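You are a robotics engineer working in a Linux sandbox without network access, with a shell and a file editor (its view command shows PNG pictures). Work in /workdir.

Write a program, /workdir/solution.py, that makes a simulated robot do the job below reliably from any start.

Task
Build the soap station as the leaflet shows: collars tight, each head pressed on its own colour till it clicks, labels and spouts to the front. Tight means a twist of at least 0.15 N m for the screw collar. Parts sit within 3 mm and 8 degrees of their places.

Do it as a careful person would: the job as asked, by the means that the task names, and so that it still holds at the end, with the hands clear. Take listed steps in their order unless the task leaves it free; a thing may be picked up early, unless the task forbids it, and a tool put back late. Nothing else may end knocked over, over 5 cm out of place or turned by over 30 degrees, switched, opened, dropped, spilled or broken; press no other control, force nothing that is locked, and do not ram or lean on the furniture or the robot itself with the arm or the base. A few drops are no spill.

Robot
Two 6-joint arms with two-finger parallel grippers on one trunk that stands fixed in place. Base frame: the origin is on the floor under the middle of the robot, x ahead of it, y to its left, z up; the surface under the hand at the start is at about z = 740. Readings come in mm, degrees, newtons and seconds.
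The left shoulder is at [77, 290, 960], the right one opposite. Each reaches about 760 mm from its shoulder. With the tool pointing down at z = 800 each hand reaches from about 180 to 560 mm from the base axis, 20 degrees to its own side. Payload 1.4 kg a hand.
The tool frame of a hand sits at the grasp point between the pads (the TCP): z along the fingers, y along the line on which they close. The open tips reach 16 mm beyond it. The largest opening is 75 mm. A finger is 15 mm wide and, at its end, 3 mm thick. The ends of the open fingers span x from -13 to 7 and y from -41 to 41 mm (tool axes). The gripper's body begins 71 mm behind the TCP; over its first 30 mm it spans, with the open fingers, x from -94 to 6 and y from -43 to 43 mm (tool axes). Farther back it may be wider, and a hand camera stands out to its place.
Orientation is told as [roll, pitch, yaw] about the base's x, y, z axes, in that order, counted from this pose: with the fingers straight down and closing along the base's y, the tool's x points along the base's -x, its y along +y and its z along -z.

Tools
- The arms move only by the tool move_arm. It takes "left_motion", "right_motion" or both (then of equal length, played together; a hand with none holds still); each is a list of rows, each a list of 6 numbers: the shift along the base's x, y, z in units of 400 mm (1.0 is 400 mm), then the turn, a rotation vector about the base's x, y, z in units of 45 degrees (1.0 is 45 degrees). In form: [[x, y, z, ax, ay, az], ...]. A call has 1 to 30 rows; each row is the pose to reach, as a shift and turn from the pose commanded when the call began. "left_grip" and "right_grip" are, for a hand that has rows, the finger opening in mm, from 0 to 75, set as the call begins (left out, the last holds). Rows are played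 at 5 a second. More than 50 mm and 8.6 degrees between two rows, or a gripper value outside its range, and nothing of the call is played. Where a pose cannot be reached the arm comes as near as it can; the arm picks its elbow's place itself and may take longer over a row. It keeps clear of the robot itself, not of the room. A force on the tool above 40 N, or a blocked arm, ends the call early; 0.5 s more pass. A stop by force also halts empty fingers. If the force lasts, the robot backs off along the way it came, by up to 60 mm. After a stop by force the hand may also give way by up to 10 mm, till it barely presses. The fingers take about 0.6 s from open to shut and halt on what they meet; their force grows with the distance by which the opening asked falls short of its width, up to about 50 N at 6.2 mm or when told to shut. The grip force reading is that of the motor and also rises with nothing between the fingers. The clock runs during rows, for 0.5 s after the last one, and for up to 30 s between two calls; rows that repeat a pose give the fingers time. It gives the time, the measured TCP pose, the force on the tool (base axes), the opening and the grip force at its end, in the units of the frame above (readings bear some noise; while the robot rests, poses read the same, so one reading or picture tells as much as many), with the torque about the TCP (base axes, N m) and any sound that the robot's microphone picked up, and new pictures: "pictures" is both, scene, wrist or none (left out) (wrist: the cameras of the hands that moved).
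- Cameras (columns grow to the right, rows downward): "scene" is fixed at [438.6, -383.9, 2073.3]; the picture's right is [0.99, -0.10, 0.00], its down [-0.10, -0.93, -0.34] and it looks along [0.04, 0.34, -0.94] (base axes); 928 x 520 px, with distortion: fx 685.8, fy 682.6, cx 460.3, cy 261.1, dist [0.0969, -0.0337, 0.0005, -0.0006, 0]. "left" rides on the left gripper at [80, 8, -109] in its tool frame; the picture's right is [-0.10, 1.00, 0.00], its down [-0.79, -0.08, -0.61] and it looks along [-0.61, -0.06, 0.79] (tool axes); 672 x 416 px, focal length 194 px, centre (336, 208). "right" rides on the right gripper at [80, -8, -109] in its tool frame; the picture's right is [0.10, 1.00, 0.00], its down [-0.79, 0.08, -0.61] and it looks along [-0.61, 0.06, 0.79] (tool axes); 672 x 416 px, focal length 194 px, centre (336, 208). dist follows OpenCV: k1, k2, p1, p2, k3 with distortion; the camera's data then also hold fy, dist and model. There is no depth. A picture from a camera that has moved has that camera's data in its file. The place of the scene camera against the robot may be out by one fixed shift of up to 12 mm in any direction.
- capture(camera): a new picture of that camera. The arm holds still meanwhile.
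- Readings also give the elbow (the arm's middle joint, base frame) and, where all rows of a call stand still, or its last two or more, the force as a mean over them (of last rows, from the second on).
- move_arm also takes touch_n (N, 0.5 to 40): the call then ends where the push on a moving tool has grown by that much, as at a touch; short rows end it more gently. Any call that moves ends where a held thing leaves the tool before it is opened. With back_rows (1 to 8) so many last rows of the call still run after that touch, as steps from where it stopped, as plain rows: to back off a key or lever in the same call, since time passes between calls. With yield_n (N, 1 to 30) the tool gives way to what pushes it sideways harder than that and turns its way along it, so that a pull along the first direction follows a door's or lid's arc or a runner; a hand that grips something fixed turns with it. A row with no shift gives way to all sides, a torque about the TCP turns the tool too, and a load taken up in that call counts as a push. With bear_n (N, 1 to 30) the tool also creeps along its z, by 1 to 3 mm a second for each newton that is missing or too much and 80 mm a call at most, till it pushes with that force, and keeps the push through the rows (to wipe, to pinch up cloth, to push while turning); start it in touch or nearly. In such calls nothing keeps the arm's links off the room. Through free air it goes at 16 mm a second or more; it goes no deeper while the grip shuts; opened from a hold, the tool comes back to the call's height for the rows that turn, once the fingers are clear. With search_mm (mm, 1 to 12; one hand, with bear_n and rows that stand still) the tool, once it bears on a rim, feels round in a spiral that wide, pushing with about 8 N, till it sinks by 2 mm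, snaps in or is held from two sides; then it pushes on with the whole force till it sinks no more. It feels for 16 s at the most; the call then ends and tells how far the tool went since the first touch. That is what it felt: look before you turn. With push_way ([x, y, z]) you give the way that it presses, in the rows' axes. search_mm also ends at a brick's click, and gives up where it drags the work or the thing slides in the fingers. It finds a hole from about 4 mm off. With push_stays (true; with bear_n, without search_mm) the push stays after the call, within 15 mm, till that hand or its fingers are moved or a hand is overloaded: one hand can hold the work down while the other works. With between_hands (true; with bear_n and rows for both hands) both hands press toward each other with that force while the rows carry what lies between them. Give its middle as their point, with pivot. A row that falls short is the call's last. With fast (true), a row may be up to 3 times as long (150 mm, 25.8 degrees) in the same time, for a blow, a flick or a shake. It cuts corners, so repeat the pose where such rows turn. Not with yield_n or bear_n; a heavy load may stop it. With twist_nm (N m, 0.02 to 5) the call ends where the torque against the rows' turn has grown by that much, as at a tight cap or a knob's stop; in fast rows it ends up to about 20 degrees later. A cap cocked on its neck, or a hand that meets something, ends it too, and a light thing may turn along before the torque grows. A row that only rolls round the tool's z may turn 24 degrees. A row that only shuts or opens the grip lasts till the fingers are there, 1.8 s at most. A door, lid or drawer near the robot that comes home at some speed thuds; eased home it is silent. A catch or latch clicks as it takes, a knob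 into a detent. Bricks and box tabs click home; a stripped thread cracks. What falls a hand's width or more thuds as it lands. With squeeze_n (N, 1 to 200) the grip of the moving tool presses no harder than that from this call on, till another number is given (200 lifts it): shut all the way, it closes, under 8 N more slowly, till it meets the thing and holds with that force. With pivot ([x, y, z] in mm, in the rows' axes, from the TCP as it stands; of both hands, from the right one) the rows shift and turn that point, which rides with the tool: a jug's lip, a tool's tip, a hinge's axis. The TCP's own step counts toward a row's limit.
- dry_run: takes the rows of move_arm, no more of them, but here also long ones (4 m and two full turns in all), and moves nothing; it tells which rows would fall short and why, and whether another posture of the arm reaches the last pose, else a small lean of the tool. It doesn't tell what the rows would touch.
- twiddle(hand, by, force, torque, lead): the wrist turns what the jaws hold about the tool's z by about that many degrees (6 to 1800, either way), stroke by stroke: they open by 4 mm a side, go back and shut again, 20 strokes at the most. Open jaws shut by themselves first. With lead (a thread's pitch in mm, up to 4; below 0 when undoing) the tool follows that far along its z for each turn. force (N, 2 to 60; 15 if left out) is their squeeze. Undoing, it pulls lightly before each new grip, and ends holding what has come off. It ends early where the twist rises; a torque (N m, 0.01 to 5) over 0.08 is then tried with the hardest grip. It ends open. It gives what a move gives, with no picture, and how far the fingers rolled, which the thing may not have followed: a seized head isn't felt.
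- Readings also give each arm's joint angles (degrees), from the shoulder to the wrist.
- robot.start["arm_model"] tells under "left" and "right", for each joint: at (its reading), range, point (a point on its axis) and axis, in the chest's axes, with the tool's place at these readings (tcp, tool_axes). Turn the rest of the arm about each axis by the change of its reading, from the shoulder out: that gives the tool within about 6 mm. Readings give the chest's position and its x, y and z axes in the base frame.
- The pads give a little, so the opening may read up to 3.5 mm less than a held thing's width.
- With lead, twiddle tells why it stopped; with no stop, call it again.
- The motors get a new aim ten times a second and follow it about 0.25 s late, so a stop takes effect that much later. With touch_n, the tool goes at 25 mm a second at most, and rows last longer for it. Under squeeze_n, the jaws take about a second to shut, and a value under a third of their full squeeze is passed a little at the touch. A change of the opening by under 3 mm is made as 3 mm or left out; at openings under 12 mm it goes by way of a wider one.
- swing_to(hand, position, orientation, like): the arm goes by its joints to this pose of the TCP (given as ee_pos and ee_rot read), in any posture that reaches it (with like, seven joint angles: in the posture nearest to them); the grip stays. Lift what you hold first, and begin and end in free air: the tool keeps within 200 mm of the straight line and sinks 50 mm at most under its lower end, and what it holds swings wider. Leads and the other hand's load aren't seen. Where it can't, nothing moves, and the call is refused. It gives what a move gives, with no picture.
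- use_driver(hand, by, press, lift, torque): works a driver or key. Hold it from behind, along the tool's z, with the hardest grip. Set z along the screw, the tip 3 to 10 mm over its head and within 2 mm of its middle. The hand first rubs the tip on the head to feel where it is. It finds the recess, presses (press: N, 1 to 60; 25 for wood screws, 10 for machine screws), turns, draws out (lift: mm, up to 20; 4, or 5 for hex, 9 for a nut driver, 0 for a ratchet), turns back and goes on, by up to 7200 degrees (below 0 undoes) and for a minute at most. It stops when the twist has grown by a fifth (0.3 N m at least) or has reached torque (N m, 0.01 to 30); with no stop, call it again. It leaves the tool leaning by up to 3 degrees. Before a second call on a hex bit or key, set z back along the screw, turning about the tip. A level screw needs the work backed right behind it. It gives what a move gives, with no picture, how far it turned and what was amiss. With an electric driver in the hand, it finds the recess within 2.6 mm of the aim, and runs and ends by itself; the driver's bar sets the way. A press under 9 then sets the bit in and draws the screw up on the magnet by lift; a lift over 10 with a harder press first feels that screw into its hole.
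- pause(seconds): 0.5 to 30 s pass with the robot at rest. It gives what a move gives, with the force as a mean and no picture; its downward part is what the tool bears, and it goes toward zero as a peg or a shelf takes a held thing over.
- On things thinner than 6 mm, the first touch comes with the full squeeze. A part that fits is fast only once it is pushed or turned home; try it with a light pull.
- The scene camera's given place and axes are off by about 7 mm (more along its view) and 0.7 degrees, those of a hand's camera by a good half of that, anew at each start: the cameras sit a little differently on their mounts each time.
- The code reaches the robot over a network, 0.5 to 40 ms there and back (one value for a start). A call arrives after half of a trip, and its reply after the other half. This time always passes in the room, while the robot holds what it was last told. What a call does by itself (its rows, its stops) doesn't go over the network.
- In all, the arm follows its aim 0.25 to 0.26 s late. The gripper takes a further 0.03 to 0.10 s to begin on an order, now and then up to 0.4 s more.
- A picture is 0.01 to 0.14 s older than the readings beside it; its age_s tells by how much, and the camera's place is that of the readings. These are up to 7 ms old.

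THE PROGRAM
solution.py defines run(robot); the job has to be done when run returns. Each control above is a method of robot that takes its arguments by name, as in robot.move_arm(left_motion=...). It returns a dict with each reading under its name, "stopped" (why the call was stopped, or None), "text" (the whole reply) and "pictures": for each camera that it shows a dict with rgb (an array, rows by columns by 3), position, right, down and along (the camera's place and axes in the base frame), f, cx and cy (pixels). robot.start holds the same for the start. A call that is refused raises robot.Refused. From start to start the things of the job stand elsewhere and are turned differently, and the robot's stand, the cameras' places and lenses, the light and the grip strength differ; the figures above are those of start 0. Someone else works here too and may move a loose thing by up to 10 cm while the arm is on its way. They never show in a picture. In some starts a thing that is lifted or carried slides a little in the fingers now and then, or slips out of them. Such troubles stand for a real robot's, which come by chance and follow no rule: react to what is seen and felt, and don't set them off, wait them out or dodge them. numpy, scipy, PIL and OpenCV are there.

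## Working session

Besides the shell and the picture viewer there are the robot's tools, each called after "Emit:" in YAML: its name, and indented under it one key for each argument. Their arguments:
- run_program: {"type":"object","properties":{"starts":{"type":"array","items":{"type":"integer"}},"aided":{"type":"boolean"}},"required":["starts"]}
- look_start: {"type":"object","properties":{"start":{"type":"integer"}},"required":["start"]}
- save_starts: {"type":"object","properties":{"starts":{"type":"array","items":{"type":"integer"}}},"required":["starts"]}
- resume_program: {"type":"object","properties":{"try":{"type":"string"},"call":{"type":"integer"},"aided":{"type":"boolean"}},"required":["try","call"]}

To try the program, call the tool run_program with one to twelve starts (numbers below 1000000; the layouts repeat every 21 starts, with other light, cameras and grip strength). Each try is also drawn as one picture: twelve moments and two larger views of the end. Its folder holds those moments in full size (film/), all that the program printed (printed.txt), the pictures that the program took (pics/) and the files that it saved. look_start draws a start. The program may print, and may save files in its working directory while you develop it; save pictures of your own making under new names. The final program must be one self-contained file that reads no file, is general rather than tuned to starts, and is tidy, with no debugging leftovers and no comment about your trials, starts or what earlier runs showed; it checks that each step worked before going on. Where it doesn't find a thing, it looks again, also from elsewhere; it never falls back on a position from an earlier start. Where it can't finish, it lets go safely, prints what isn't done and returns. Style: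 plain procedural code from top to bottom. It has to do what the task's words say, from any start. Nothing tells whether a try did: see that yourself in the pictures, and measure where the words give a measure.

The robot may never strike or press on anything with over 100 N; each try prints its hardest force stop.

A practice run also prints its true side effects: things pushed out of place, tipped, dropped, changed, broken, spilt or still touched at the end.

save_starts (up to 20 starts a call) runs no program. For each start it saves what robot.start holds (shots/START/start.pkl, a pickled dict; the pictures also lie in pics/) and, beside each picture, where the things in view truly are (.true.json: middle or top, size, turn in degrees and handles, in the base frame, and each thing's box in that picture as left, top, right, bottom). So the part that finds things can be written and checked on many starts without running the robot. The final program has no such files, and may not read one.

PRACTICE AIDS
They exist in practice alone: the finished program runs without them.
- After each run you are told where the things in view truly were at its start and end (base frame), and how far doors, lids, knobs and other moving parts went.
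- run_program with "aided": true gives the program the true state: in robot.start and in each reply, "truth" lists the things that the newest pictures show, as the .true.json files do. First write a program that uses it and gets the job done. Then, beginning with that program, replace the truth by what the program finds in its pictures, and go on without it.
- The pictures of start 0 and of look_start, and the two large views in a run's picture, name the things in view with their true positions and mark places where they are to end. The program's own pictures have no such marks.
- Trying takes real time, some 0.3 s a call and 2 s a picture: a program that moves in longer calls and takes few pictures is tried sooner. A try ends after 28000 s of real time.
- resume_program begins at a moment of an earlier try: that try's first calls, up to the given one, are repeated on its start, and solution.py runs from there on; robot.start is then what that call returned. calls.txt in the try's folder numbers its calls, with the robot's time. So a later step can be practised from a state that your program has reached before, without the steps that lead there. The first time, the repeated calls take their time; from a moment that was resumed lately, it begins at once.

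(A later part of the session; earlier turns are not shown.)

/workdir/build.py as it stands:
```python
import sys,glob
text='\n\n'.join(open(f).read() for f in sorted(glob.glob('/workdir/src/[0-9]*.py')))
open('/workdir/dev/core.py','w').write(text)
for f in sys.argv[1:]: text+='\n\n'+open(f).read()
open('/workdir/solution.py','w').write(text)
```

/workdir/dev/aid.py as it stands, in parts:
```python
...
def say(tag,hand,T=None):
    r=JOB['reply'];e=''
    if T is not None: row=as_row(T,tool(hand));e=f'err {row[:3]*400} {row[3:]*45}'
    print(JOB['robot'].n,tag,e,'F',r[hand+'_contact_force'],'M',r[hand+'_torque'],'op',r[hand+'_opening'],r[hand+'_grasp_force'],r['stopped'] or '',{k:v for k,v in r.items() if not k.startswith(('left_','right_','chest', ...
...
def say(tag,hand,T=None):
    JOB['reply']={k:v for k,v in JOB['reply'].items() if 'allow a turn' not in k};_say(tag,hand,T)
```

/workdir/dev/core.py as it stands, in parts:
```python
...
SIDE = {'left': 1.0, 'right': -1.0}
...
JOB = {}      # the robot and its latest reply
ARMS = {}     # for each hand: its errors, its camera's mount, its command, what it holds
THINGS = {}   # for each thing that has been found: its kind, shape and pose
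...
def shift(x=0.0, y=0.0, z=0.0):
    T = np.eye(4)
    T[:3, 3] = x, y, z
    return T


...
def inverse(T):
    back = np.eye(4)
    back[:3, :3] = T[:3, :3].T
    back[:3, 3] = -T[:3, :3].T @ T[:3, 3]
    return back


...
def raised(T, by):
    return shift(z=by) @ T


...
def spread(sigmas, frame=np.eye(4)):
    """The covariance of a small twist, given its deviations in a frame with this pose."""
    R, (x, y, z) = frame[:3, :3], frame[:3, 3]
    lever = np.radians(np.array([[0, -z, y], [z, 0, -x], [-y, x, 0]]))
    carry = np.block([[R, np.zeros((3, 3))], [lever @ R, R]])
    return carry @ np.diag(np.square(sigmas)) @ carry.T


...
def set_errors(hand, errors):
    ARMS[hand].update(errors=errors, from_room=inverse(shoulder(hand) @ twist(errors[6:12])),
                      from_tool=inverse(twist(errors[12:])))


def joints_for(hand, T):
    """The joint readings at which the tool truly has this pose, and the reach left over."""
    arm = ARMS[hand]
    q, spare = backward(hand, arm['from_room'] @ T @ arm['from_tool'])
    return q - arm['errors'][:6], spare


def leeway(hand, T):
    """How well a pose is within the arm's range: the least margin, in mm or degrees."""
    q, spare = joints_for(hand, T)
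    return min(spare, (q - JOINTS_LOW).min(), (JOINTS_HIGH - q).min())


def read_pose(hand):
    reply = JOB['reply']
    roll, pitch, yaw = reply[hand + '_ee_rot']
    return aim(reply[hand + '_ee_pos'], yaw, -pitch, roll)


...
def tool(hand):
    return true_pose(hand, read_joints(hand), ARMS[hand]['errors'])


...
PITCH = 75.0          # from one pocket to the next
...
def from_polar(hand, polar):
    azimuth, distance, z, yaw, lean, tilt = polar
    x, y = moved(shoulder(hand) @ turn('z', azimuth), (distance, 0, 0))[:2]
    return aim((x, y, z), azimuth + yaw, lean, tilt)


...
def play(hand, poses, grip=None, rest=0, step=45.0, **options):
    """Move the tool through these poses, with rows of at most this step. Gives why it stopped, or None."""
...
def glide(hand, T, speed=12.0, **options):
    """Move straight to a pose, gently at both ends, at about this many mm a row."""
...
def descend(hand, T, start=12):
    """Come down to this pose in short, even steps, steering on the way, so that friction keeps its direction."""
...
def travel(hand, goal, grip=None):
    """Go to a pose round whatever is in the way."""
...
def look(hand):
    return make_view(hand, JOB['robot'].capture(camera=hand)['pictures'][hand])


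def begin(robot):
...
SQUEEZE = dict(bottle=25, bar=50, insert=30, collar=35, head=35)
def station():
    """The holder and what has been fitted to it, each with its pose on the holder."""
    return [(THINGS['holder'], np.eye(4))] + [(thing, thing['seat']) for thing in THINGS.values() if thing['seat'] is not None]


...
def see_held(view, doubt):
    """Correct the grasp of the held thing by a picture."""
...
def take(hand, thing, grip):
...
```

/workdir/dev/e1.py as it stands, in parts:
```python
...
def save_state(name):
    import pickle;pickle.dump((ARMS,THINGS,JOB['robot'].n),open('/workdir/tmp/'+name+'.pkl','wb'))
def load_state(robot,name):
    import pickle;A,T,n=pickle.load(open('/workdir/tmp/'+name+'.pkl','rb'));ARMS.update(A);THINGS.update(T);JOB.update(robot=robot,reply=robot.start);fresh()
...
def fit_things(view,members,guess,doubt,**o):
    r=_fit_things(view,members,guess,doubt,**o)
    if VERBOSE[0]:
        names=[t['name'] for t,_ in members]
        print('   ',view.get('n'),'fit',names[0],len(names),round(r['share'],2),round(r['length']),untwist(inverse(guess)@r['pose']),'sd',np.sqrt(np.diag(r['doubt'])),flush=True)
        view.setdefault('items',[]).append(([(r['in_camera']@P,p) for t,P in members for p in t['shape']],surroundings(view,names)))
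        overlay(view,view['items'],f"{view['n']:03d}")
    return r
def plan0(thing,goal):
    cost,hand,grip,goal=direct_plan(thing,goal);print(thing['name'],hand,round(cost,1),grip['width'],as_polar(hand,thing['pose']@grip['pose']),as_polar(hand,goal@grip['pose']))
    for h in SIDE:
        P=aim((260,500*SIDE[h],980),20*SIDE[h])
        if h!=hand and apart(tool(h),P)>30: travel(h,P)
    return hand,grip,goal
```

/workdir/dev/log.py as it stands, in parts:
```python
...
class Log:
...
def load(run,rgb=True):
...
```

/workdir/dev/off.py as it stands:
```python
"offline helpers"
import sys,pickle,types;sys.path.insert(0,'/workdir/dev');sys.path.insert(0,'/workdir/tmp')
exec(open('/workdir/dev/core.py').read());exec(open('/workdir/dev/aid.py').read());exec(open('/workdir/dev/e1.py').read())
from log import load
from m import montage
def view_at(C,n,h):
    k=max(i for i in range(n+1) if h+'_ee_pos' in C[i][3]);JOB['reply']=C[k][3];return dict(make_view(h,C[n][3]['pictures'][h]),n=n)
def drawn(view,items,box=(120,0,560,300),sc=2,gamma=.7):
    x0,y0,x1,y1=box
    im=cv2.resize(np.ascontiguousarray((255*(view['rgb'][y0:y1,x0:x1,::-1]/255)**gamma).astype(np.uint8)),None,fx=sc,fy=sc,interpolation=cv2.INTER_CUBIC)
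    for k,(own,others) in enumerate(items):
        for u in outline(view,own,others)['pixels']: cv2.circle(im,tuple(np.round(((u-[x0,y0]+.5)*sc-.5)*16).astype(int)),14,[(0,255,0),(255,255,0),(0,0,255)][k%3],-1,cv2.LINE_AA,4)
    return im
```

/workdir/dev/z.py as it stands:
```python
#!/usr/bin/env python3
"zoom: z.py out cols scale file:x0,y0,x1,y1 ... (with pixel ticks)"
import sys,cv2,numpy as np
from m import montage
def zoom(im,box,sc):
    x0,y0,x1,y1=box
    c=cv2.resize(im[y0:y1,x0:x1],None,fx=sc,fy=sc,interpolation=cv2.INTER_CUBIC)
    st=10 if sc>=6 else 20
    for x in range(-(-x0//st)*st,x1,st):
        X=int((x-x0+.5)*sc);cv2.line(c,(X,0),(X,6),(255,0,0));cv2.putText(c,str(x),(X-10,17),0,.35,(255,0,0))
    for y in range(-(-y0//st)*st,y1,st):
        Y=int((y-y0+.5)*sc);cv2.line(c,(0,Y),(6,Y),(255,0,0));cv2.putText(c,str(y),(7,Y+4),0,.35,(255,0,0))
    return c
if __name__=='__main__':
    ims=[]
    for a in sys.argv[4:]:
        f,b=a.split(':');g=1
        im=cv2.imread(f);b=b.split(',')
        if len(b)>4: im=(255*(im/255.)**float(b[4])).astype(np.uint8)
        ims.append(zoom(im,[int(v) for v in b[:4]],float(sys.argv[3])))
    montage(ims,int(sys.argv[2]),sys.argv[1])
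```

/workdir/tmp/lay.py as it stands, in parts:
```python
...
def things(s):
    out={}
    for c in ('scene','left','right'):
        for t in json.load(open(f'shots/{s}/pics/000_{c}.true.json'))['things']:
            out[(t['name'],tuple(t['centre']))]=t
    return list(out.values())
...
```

```bash
cd /workdir
cat > dev/e2.py <<'E'
_nudge=nudge
def nudge(hand,T,**o):
    r=_nudge(hand,T,**o);say('  nudge',hand,T);return r
def run(robot):
    robot=Log(robot);load_state(robot,'s4h');hand='right';arm=ARMS[hand];H=THINGS['holder']['pose'];thing=THINGS['collar 2']
    arm['command']=read_pose(hand);arm['trim']=np.zeros(6)
    play(hand,[],grip=45,rest=4);glide(hand,raised(tool(hand),45))
    thing['seat']=shift(75.3,-.5,118);thing['pose']=H@thing['seat']
    thing=THINGS['teal head'];hand,grip,goal=plan0(thing,H@shift(PITCH,0,150));arm=ARMS[hand];seat=inverse(H)@goal;seat[2,3]=0
    SQUEEZE['head']=50
    take(hand,thing,grip);say('taken',hand)
    doubt=spread((.3,.3,.5,2,2,1.5));S=H
    T=raised(S@seat@arm['grasp'],195);travel(hand,T)
    v=look(hand);see_held(v,spread((.2,.5,.2,.3,.2,.3),arm['grasp']));r=fit_things(v,station(),S,doubt);S,doubt=r['pose'],r['doubt']
    t=THINGS['insert 1'];c=THINGS['collar 2'];r=fit_things(v,[(t,np.eye(4)),(c,shift(z=-12))],S@t['seat'],spread((.3,.3,1,1,1,.1)),sway=(0,0))
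    top=(inverse(S)@r['pose']@shift(z=32))[:3,3];seat[:2,3]=top[:2];print(top)
    T=S@seat@arm['grasp'];descend(hand,raised(T,165));arm['axis']=S@seat
    save_state('s4j');print('calls',robot.n)
    for up in range(162,130,-2):
        nudge(hand,raised(T,up))
        if JOB['reply'][hand+'_contact_force'][2]>30: break
    v=look(hand);r=fit_things(v,station(),S,doubt);see_held(v,spread((1,1,1,1,1,1)))
E
python build.py dev/aid.py dev/e1.py dev/e2.py; tail -1 runs/019_start4/calls.txt
```

```text
277 409.4 s move_arm
```

Emit:
resume_program:
  try: "runs/019_start4"
  call: 277

```text
start 4: the program ran to its end; ended at 465 s after 39 calls; force stops 0; side effects: station gel head is still touched; picture: runs/020_start4/film.png
truly, at the start (base frame, mm): soap station holder middle [395.0, 94.0, 799.0], turned -92.0 degrees; locking bar middle [547.0, 98.0, 757.0], turned -81.0 degrees; soap bottle middle [538.0, 466.0, 799.0], turned 133.0 degrees; pump insert middle [524.0, -126.0, 808.0], turned -57.0 degrees; lotion bottle middle [527.0, 282.0, 799.0], turned -61.0 degrees; pump insert middle [557.0, -177.0, 808.0], turned -57.0 degrees; gel bottle middle [474.0, 374.0, 799.0], turned -7.0 degrees; pump insert middle [589.0, -227.0, 808.0], turned -57.0 degrees; screw collar middle [295.0, -79.0, 749.0], turned 115.0 degrees; pump head middle [390.0, 293.0, 749.0], turned -96.0 degrees; screw collar middle [441.0, -153.0, 749.0], turned -5.0 degrees; pump head middle [293.0, 258.0, 749.0], turned -52.0 degrees; screw collar middle [264.0, -256.0, 749.0], turned 72.0 degrees; pump head middle [395.0, 569.0, 749.0], turned -65.0 degrees; bar rest middle [547.0, 98.0, 746.0], turned -81.0 degrees; pump holder middle [557.0, -177.0, 790.0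], turned -57.0 degrees
truly, at the end (base frame, mm): soap station holder middle [395.0, 94.0, 799.0], turned -92.0 degrees; locking bar middle [395.0, 94.0, 848.0], turned -93.0 degrees; soap bottle middle [399.0, 169.0, 811.0], turned -93.0 degrees; pump insert middle [392.0, 19.0, 838.0], turned -55.0 degrees; lotion bottle middle [394.0, 94.0, 811.0], turned -92.0 degrees; pump insert middle [557.0, -177.0, 808.0], turned -57.0 degrees; gel bottle middle [392.0, 19.0, 811.0], turned -94.0 degrees; pump insert middle [589.0, -227.0, 808.0], turned -57.0 degrees; screw collar middle [295.0, -79.0, 749.0], turned 115.0 degrees; pump head middle [390.0, 293.0, 749.0], turned -96.0 degrees; screw collar middle [392.0, 19.0, 867.0], turned -30.0 degrees; pump head middle [293.0, 258.0, 749.0], turned -52.0 degrees; screw collar middle [264.0, -256.0, 749.0], turned 72.0 degrees; pump head middle [379.0, 20.0, 902.0], turned -92.0 degrees; bar rest middle [547.0, 98.0, 746.0], turned -81.0 degrees; pump holder middle [557.0, -177.0, 790.0], turned -57.0 degrees
.8  0.4  0.4] sd [0.1 0.1 0.  0.1 0.1 0.2]
    16 fit insert 1 2 0.47 57 [ 0.  -0.   0.   0.1  1.1  0. ] sd [0.3 0.3 1.  0.2 0.2 0.1]
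[ 75.3   0.5 162. ]
18   nudge err [-0.4  1.   0.2] [0.5 0.3 0. ] F [4.1, -4.2, 2.4] M [0.06, 0.03, -0.01] op 26.0 52.1  
19   nudge err [-1.6  0.9  0.2] [0.  0.2 0. ] F [4.8, -3.9, 1.5] M [0.03, -0.01, 0.0] op 26.0 51.9  
20   nudge err [0.2 0.4 1. ] [-0.1 -0.   0.1] F [0.5, -0.2, 1.6] M [0.06, 0.03, 0.0] op 26.0 52.0  
21   nudge err [-0.1 -0.2  1.8] [-0.1 -0.   0. ] F [0.6, -0.9, 1.7] M [0.03, -0.01, 0.01] op 26.0 52.0  
22   nudge err [ 0.1  0.  -0.5] [-0.1 -0.   0.1] F [1.1, -0.5, 1.6] M [0.04, 0.04, -0.02] op 26.0 52.4  
calls 22
23   nudge err [-0.3  0.1 -1.3] [0.  0.2 0. ] F [3.2, -2.8, 0.9] M [0.04, 0.01, -0.04] op 26.0 52.1  
24   nudge err [ 0.5 -0.1 -0.4] [-0.1  0.1  0.1] F [0.4, -1.0, 1.5] M [-0.01, 0.04, -0.03] op 26.0 52.2  
25   nudge err [ 0.4 -0.1  0.5] [-0.1 -0.1  0.1] F [4.6, -3.9, 3.2] M [0.04, 0.04, -0.02] op 26.0 52.1  
26   nudge err [0.7 0.5 1.4] [-0.  -0.2  0.1] F [4.5, -3.3, 5.1] M [0.01, 0.04, -0.02] op 26.0 52.2  
27   nudge err [0.1 1.  0.1] [ 0.1 -0.2  0.1] F [1.9, -2.0, 2.7] M [-0.01, 0.05, -0.06] op 26.0 52.0  
28   nudge err [0.  0.5 1.7] [ 0.1 -0.2  0. ] F [1.0, -1.1, 3.6] M [0.03, 0.05, 0.03] op 26.0 52.0  
29   nudge err [0.8 1.2 3.1] [-0.  -0.4  0.2] F [-3.5, 2.9, 3.5] M [-0.01, -0.03, 0.03] op 26.0 52.2  
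30   nudge err [0.3 0.8 4.8] [-0.  -0.3  0.1] F [0.0, 0.2, 8.6] M [0.05, 0.0, 0.0] op 26.0 52.6  
31   nudge err [0.  0.8 6.3] [-0.1 -0.4  0.1] F [3.7, -1.8, 13.5] M [0.08, 0.02, 0.0] op 26.0 51.8  
32   nudge err [0.3 1.  8. ] [-0.1 -0.3  0.1] F [-1.2, 1.5, 13.8] M [0.06, 0.0, 0.05] op 26.0 51.8  
33   nudge err [0.4 0.7 8.6] [-0.2 -0.4  0.1] F [-2.9, 3.1, 14.3] M [0.02, -0.04, 0.05] op 26.0 51.9  
34   nudge err [0.6 0.9 8.9] [-0.3 -0.4  0.2] F [2.8, -0.9, 16.5] M [0.1, 0.07, 0.04] op 26.0 52.2  
35   nudge err [ 0.6  1.  10.1] [-0.5 -0.5  0.1] F [1.5, -0.5, 20.0] M [0.13, 0.05, 0.04] op 26.0 52.1  
36   nudge err [-0.2  0.1 11.9] [-0.6 -0.6  0. ] F [1.5, 0.0, 23.2] M [0.14, 0.06, 0.0] op 26.0 51.7  
37   nudge err [-0.4  0.2 13.4] [-0.6 -0.6  0. ] F [1.3, 0.6, 22.5] M [0.12, 0.09, 0.01] op 26.0 51.9  
38   nudge err [-1.   1.1 14. ] [-0.5 -0.4  0. ] F [-1.0, 0.9, 25.9] M [0.17, 0.03, 0.03] op 26.0 51.9  
    39 fit holder 7 0.5 937 [-0.7  0.3 -0.2 -1.1 -3.7 -3.6] sd [0.  0.  0.  0.1 0.1 0.1]
    39 fit teal head 1 0.67 34 [ 0.3  0.3 -0.1  0.  -0.   0.1] sd [0.7 0.9 0.5 0.3 0.6 0.6]
```

```bash
cd /workdir; head -16 runs/020_start4/printed.txt | cut -c1-160; python - <<'E'
import sys;sys.path.insert(0,'dev')
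from log import load
import glob
for run in sorted(glob.glob('runs/0*')):
    try: C=load(run,False)
    except: continue
    for c in C:
        t=c[3].get('text','')
        for l in t.split('\n'):
            if any(w in l for w in('click','sound','heard','thud','crack')): print(run,c[0],l)
E
cd dev;  python z.py ../tmp/a.png 3 4 ../runs/020_start4/im/016_left.png:260,110,410,250 ../runs/020_start4/im/039_left.png:260,110,410,250
```

```text
teal head left 1.8 27 [ 38.4 441.1 762.5 -13.4  10.    0. ] [-40.8 431.3 912.5  38.3  10.    0. ]
    5 fit teal head 1 0.69 52 [-0.   0.  -0.4  2.   0.2 -1.9] sd [0.2 0.2 0.4 0.2 0.6 0.9]
7   nudge err [-1.3  0.9  1.7] [-0.   0.3  0.2] F [-2.3, -1.8, 1.5] M [0.0, 0.05, 0.01] op 42.5 0.1  
8   nudge err [-0.7  0.8  0.3] [ 0.  -0.   0.2] F [2.1, 1.4, 0.1] M [0.01, 0.04, 0.0] op 42.5 0.1  
9   nudge err [0.7 0.3 1.8] [ 0.2 -0.1  0.1] F [2.7, 2.2, -0.9] M [-0.01, 0.07, 0.02] op 42.5 0.0  
10   nudge err [ 0.5 -0.3  1.6] [ 0.2 -0.1  0. ] F [-0.2, -0.4, 1.2] M [-0.02, 0.01, -0.01] op 42.5 0.1  
    11 fit teal head 1 0.53 57 [ 0.1  0.1 -0.  -0.4  0.4  0.2] sd [0.3 0.3 0.3 0.1 0.5 0.6]
    13 fit teal head 1 0.61 35 [ 0.1  0.1 -0.9  1.1 -0.3  0. ] sd [0.4 0.5 0.5 0.3 0.2 0.1]
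14 taken  F [0.0, 0.5, -1.6] M [0.04, -0.01, -0.03] op 26.0 52.0  
    16 fit teal head 1 0.67 35 [ 0.1  0.  -0.   0.   0.  -0. ] sd [0.4 0.2 0.2 0.1 0.3 0.2]
    16 fit holder 7 0.55 827 [ 0.1 -0.3 -0.1  0.8  0.4  0.4] sd [0.1 0.1 0.  0.1 0.1 0.2]
    16 fit insert 1 2 0.47 57 [ 0.  -0.   0.   0.1  1.1  0. ] sd [0.3 0.3 1.  0.2 0.2 0.1]
[ 75.3   0.5 162. ]
18   nudge err [-0.4  1.   0.2] [0.5 0.3 0. ] F [4.1, -4.2, 2.4] M [0.06, 0.03, -0.01] op 26.0 52.1  
19   nudge err [-1.6  0.9  0.2] [0.  0.2 0. ] F [4.8, -3.9, 1.5] M [0.03, -0.01, 0.0] op 26.0 51.9  
20   nudge err [0.2 0.4 1. ] [-0.1 -0.   0.1] F [0.5, -0.2, 1.6] M [0.06, 0.03, 0.0] op 26.0 52.0  
```

View /workdir/runs/020_start4/film.png

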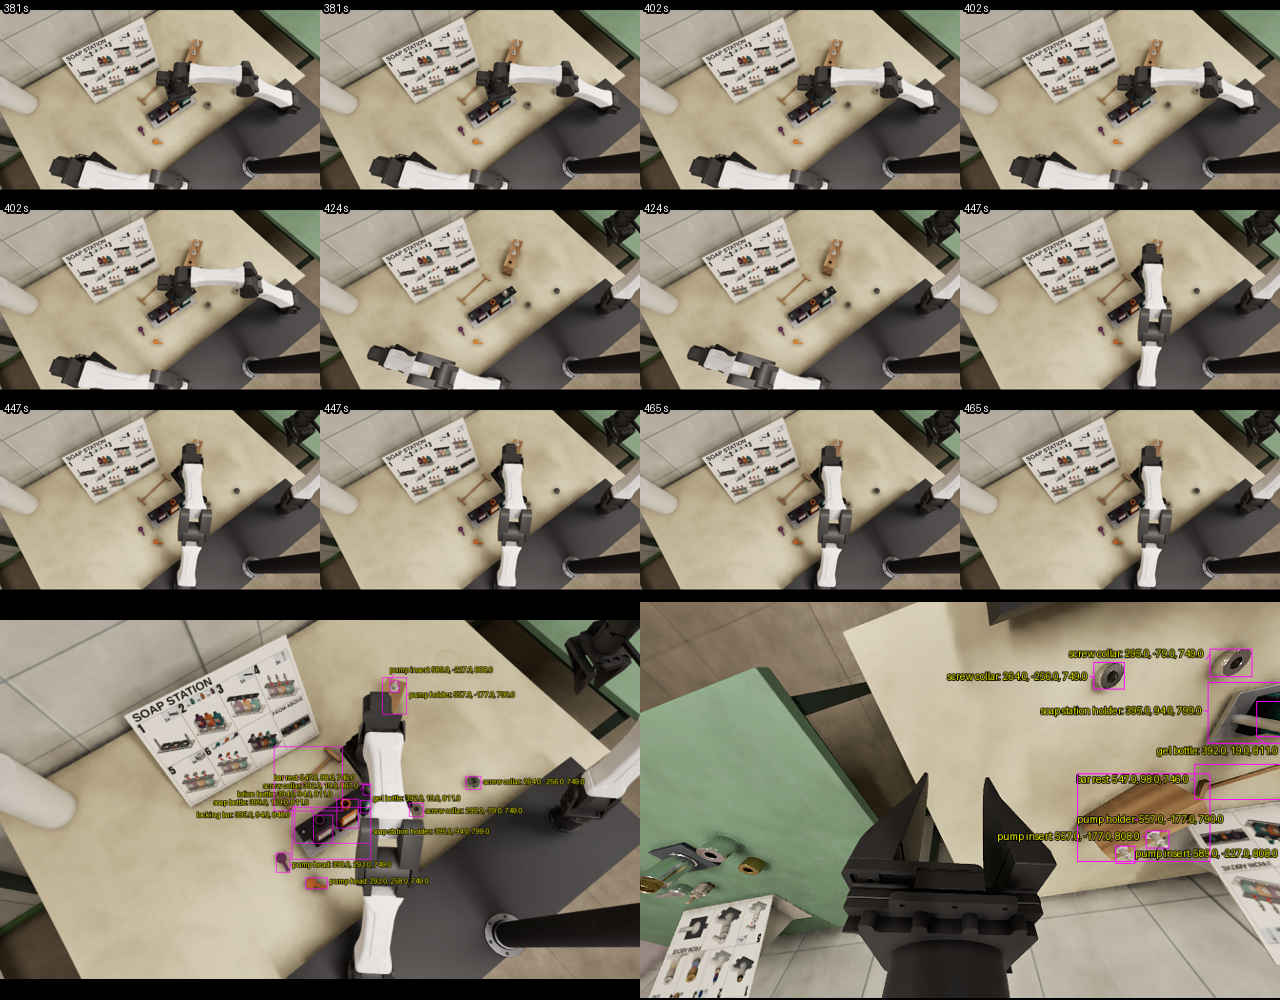

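```bash
cd /workdir; python - <<'E'
import sys;sys.path.insert(0,'dev')
from log import load
C=load('runs/020_start4',False)
ks=set()
for c in C: ks|=set(c[3].keys())
print(ks)
print(C[27][3]['text'])
E
```

```text
{'left_contact_force', "right joints allow a turn about the tool's z of", 'pictures', 'left_mean force', 'left_joint angles', 'right_elbow', 'taken', 'right_opening', 'left_elbow', 'right_grasp_force', 'arm_model', 'left_opening', 'left_ee_pos', 'chest position', 'right hand out of reach, approached as far as the arm can', 'time_s', 'text', 'right_joint angles', 'left_ee_rot', 'left_torque', 'right_torque', "left joints allow a turn about the tool's z of", 'left_grasp_force', 'right_ee_rot', 'right_mean force', 'right_ee_pos', 'chest axes', 'right_contact_force', 'stopped'}
time_s: 450.6
left_ee_pos: [392.9, 17.7, 918.8]
left_ee_rot: [-0.1, -10.1, -2.4]
left_contact_force: [1.9, -2.0, 2.7]
left_torque: [-0.01, 0.05, -0.06]
left_opening: 26.0
left_grasp_force: 52.0
left_joint angles: [39.2, 38.6, 0.0, 65.8, 67.4, 95.9, 36.3]
left_elbow: [203.0, 183.1, 1165.9]
right_ee_pos: [259.2, -506.1, 979.7]
right_ee_rot: [-1.7, 1.3, -22.2]
right_contact_force: [0.0, 0.2, 0.4]
right_torque: [-0.05, -0.03, 0.0]
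right_opening: 45.3
right_grasp_force: 0.0
right_joint angles: [-41.9, 12.7, 0.0, 90.8, 77.2, 92.0, -19.7]
right_elbow: [118.1, -351.8, 1218.0]
left joints allow a turn about the tool's z of: [160.0, -80.0]
chest position: [0.1, -0.2, 959.9]
chest axes: [[1.0, 0.0, 0.0], [0.0, 1.0, 0.0], [0.0, 0.0, 1.0]]
```

View /workdir/tmp/a.png

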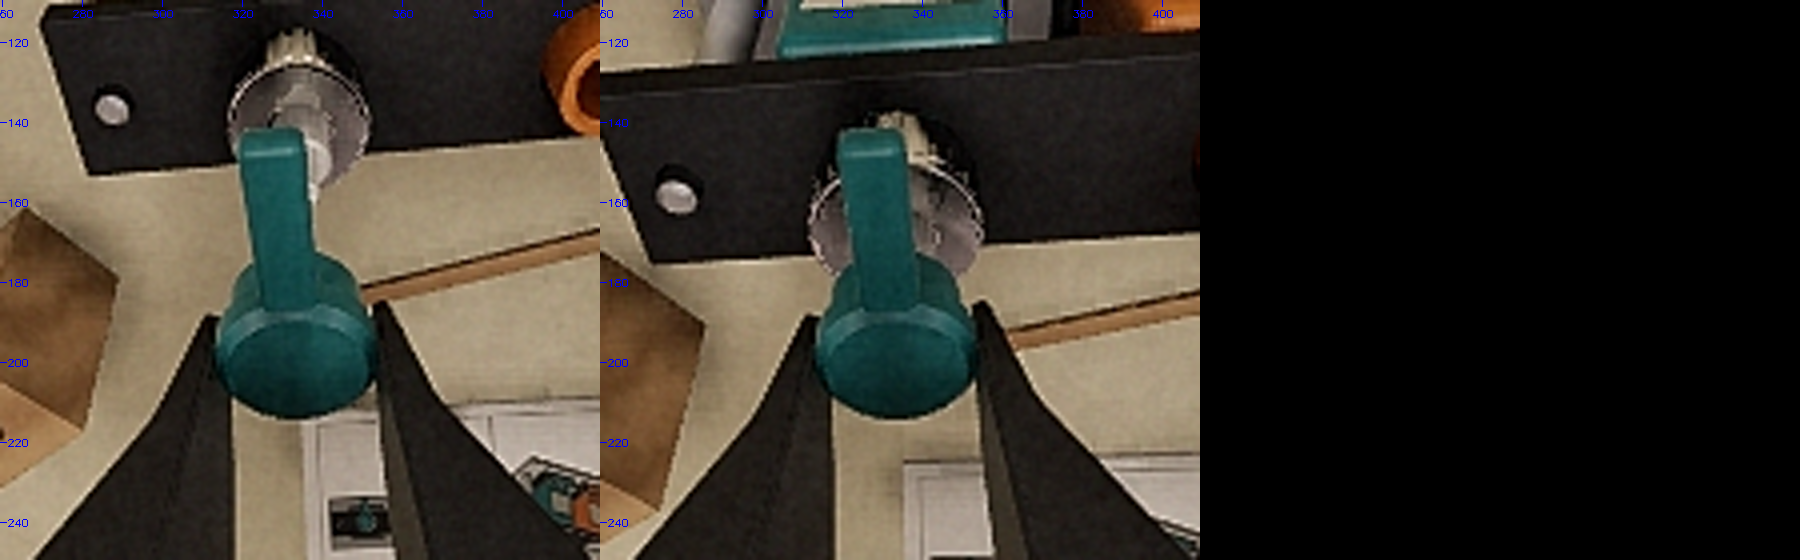

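```bash
cd /workdir; cat > dev/e2.py <<'E'
_nudge=nudge
def nudge(hand,T,**o):
    r=_nudge(hand,T,**o);say('  nudge',hand,T);return r
def run(robot):
    robot=Log(robot);load_state(robot,'s4j');hand='left';arm=ARMS[hand]
    T=arm['axis']@arm['grasp']
    for up in range(161,100,-4):
        print(up,end='')
        if nudge(hand,raised(T,up)) or JOB['reply'][hand+'_contact_force'][2]>35: break
    look(hand)
    for up in(135,150,155,158,161,164,167,170): print(up,end='');nudge(hand,raised(T,up))
    look(hand)
E
python build.py dev/aid.py dev/e1.py dev/e2.py; tail -1 runs/020_start4/calls.txt
```

```text
316 465.1 s capture
```

Emit:
resume_program:
  try: "runs/020_start4"
  call: 299

```text
start 4: the program ran to its end; ended at 471 s after 22 calls; force stops 0; side effects: station gel head is still touched; picture: runs/021_start4/film.png
truly, at the start (base frame, mm): soap station holder middle [395.0, 94.0, 799.0], turned -92.0 degrees; locking bar middle [547.0, 98.0, 757.0], turned -81.0 degrees; soap bottle middle [538.0, 466.0, 799.0], turned 133.0 degrees; pump insert middle [524.0, -126.0, 808.0], turned -57.0 degrees; lotion bottle middle [527.0, 282.0, 799.0], turned -61.0 degrees; pump insert middle [557.0, -177.0, 808.0], turned -57.0 degrees; gel bottle middle [474.0, 374.0, 799.0], turned -7.0 degrees; pump insert middle [589.0, -227.0, 808.0], turned -57.0 degrees; screw collar middle [295.0, -79.0, 749.0], turned 115.0 degrees; pump head middle [390.0, 293.0, 749.0], turned -96.0 degrees; screw collar middle [441.0, -153.0, 749.0], turned -5.0 degrees; pump head middle [293.0, 258.0, 749.0], turned -52.0 degrees; screw collar middle [264.0, -256.0, 749.0], turned 72.0 degrees; pump head middle [395.0, 569.0, 749.0], turned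 -65.0 degrees; bar rest middle [547.0, 98.0, 746.0], turned -81.0 degrees; pump holder middle [557.0, -177.0, 790.0], turned -57.0 degrees
truly, at the end (base frame, mm): soap station holder middle [395.0, 94.0, 799.0], turned -92.0 degrees; locking bar middle [395.0, 95.0, 861.0], turned -93.0 degrees; soap bottle middle [399.0, 169.0, 811.0], turned -93.0 degrees; pump insert middle [393.0, 20.0, 857.0], turned -55.0 degrees; lotion bottle middle [394.0, 94.0, 811.0], turned -92.0 degrees; pump insert middle [557.0, -177.0, 808.0], turned -57.0 degrees; gel bottle middle [392.0, 19.0, 830.0], turned -94.0 degrees; pump insert middle [589.0, -227.0, 808.0], turned -57.0 degrees; screw collar middle [295.0, -79.0, 749.0], turned 115.0 degrees; pump head middle [390.0, 293.0, 749.0], turned -96.0 degrees; screw collar middle [393.0, 19.0, 885.0], turned -30.0 degrees; pump head middle [293.0, 258.0, 749.0], turned -52.0 degrees; screw collar middle [264.0, -256.0, 749.0], turned 72.0 degrees; pump head middle [380.0, 20.0, 920.0], turned -92.0 degrees; bar rest middle [547.0, 98.0, 746.0], turned -81.0 degrees; pump holder middle [557.0, -177.0, 790.0], turned -57.0 degrees
1611   nudge err [ 0.1 -0.3 -1.1] [0.  0.1 0. ] F [2.6, -3.4, 1.7] M [0.05, 0.04, -0.01] op 26.0 52.6  
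1572   nudge err [1.  0.4 0.6] [ 0.1 -0.   0.1] F [4.4, -3.2, 4.9] M [0.01, 0.07, 0.0] op 26.0 52.0  
1533   nudge err [0.3 0.4 0.8] [-0.  -0.2  0. ] F [5.9, -3.5, 4.4] M [0.05, 0.06, 0.03] op 26.0 51.8  
1494   nudge err [0.2 0.8 4. ] [-0.1 -0.4  0.1] F [4.0, -1.8, 10.1] M [0.05, 0.03, -0.02] op 26.0 52.0  
1455   nudge err [0.2 0.7 7. ] [-0.3 -0.6  0.1] F [3.1, -2.1, 15.8] M [0.11, 0.05, 0.02] op 26.0 51.6  
1416   nudge err [0.3 0.6 8.1] [-0.4 -0.7  0. ] F [1.3, -1.1, 15.8] M [0.09, 0.04, 0.01] op 26.0 52.2  
1377   nudge err [ 0.1  0.8 11.4] [-0.5 -0.8  0.1] F [1.5, -0.5, 21.0] M [0.15, 0.04, -0.02] op 26.0 52.3  
1338   nudge err [-0.4  0.9 13.7] [-0.5 -0.6  0. ] F [-0.1, 1.0, 24.3] M [0.13, 0.1, 0.03] op 26.0 51.4  
1299   nudge err [-1.   1.6 15.4] [-0.5 -0.4  0. ] F [-0.8, 0.8, 27.7] M [0.1, 0.09, 0.08] op 26.0 52.1  
12510   nudge err [-1.7  1.6 16.2] [-0.4 -0.2 -0. ] F [-0.3, 1.2, 29.0] M [0.1, 0.05, 0.01] op 26.0 51.8  
12111   nudge err [-1.9  1.7 18.7] [-0.5 -0.2 -0.1] F [-1.9, 2.1, 30.9] M [0.09, 0.09, 0.08] op 26.0 52.0  {'heard': 'snap'}
11712   nudge err [-1.6  2.1 21.9] [-0.7 -0.3 -0. ] F [1.5, -0.6, 37.7] M [0.4, 0.13, 0.08] op 26.0 52.0  
13514   nudge err [ 0.6  0.8 11.6] [-0.8 -0.5 -0. ] F [-3.2, 2.5, 20.1] M [0.28, -0.14, 0.04] op 26.0 52.4  
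15015   nudge err [ 1.  -0.2 -0.2] [-0.2 -0.1 -0.1] F [-5.8, 5.6, -1.7] M [-0.01, 0.01, -0.03] op 26.0 52.0  
15516   nudge err [ 1.1 -0.1 -2.3] [-0.1 -0.  -0.1] F [-2.7, 2.9, -3.2] M [-0.06, -0.01, -0.01] op 26.0 51.7  
15817   nudge err [ 1.5  0.  -2.3] [-0.1 -0.   0. ] F [-2.4, 1.7, -3.0] M [-0.01, -0.05, 0.0] op 26.0 51.9  
16118   nudge err [ 1.6  0.4 -2.4] [-0.1 -0.   0. ] F [-2.0, 1.9, -3.9] M [-0.02, -0.02, -0.01] op 26.0 52.4  
16419   nudge err [ 1.  -0.2 -2.4] [-0.1 -0.  -0.1] F [-2.4, 1.9, -3.2] M [-0.03, -0.04, -0.01] op 26.0 51.8  
16720   nudge err [ 1.1  0.1 -1.9] [-0.1 -0.  -0.1] F [-2.4, 1.5, -4.3] M [-0.06, -0.02, -0.03] op 26.0 51.9  
17021   nudge err [ 1.4  0.6 -1.2] [-0. -0.  0.] F [-0.2, 0.7, -0.8] M [0.01, -0.01, 0.0] op 26.0 51.8
```

```bash
cd /workdir
cat > dev/e2.py <<'E'
SURVEY=((-35,300,970,0,10),(-25,380,980,0,40),(-30,380,950,40,0),(-35,420,950,-50,0),(0,330,960,-70,15),(25,380,970,-90,10),(10,360,990,0,35),(-10,380,970,95,10),(30,260,1000,0,0))
def post(hand,p):
    s=SIDE[hand];return from_polar(hand,(p[0]*s,p[1],p[2],p[3]*s,p[4],0))
def run(robot):
    robot=Log(robot);begin(robot)
    travel('right',post('right',SURVEY[-1]))
    for hand in SIDE:
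        for p in SURVEY:
            travel(hand,post(hand,p));look(hand)
E
python build.py dev/aid.py dev/e1.py dev/e2.py; cat > tmp/s1.py <<'E'
exec(open('/workdir/dev/off.py').read());exec(open('/workdir/dev/e2.py').read())
for h in SIDE:
    ARMS[h]={};set_errors(h,np.zeros(18))
for p in SURVEY: print(p,round(leeway('left',post('left',p))),post('left',p)[:3,3],joints_for('left',post('left',p))[0])
from lay import things
for s in range(21):
    h=[t for t in things(s) if t['name']=='soap station holder'][0];print(s,h['centre'][:2],h['yaw'],end=' | ')
E
python tmp/s1.py
```

```text
(-35, 300, 970, 0, 10) 24 [305.7 127.9 970. ] [35.   6.4 99.2 64.4 90.  -0. ]
(-25, 380, 980, 0, 40) 59 [404.4 139.4 980. ] [ 25.   -2.4 113.3  29.1  90.    0. ]
(-30, 380, 950, 40, 0) 10 [389.1 110.  950. ] [26.1 32.7 69.2 78.1 90.  36.1]
(-35, 420, 950, -50, 0) 3 [404.   59.1 950. ] [ 39.3  43.   52.3  84.7  90.  -45.7]
(0, 330, 960, -70, 15) 20 [390. 300. 960.] [ -0.1  11.2  95.6  68.   75.9 -69.4]
(25, 380, 970, -90, 10) 9 [404.4 460.6 970. ] [-22.8  24.1  76.3  79.1  80.  -87.8]
(10, 360, 990, 0, 35) 49 [414.5 362.5 990. ] [-10.   -3.  109.4  38.6  90.   -0. ]
(-10, 380, 970, 95, 10) 8 [434.2 234.  970. ] [  7.8  24.1  76.4  80.  100.   92.9]
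(30, 260, 1000, 0, 0) 8 [ 285.2  430.  1000. ] [-30.    7.1  92.5  80.4  90.   -0. ]
0 [449.0, -71.0] -24.0 | 1 [428.0, 101.0] -93.0 | 2 [461.0, 8.0] 93.0 | 3 [439.0, -32.0] 72.0 | 4 [395.0, 94.0] -92.0 | 5 [499.0, 78.0] -80.0 | 6 [441.0, 72.0] -78.0 | 7 [458.0, 59.0] -81.0 | 8 [472.0, -18.0] -99.0 | 9 [365.0, -143.0] -75.0 | 10 [473.0, 62.0] -88.0 | 11 [440.0, 32.0] -99.0 | 12 [477.0, 30.0] -89.0 | 13 [443.0, 66.0] -102.0 | 14 [434.0, 115.0] 90.0 | 15 [474.0, -24.0] -91.0 | 16 [418.0, -198.0] -86.0 | 17 [470.0, 94.0] -90.0 | 18 [490.0, 103.0] -45.0 | 19 [351.0, 23.0] -36.0 | 20 [459.0, -61.0] -97.0 | 
```

```bash
cd /workdir; sed -i 's/(-35,420,950,-50,0)/(-35,410,950,-50,8)/' dev/e2.py; python build.py dev/aid.py dev/e1.py dev/e2.py
```

```text
(no output)
```

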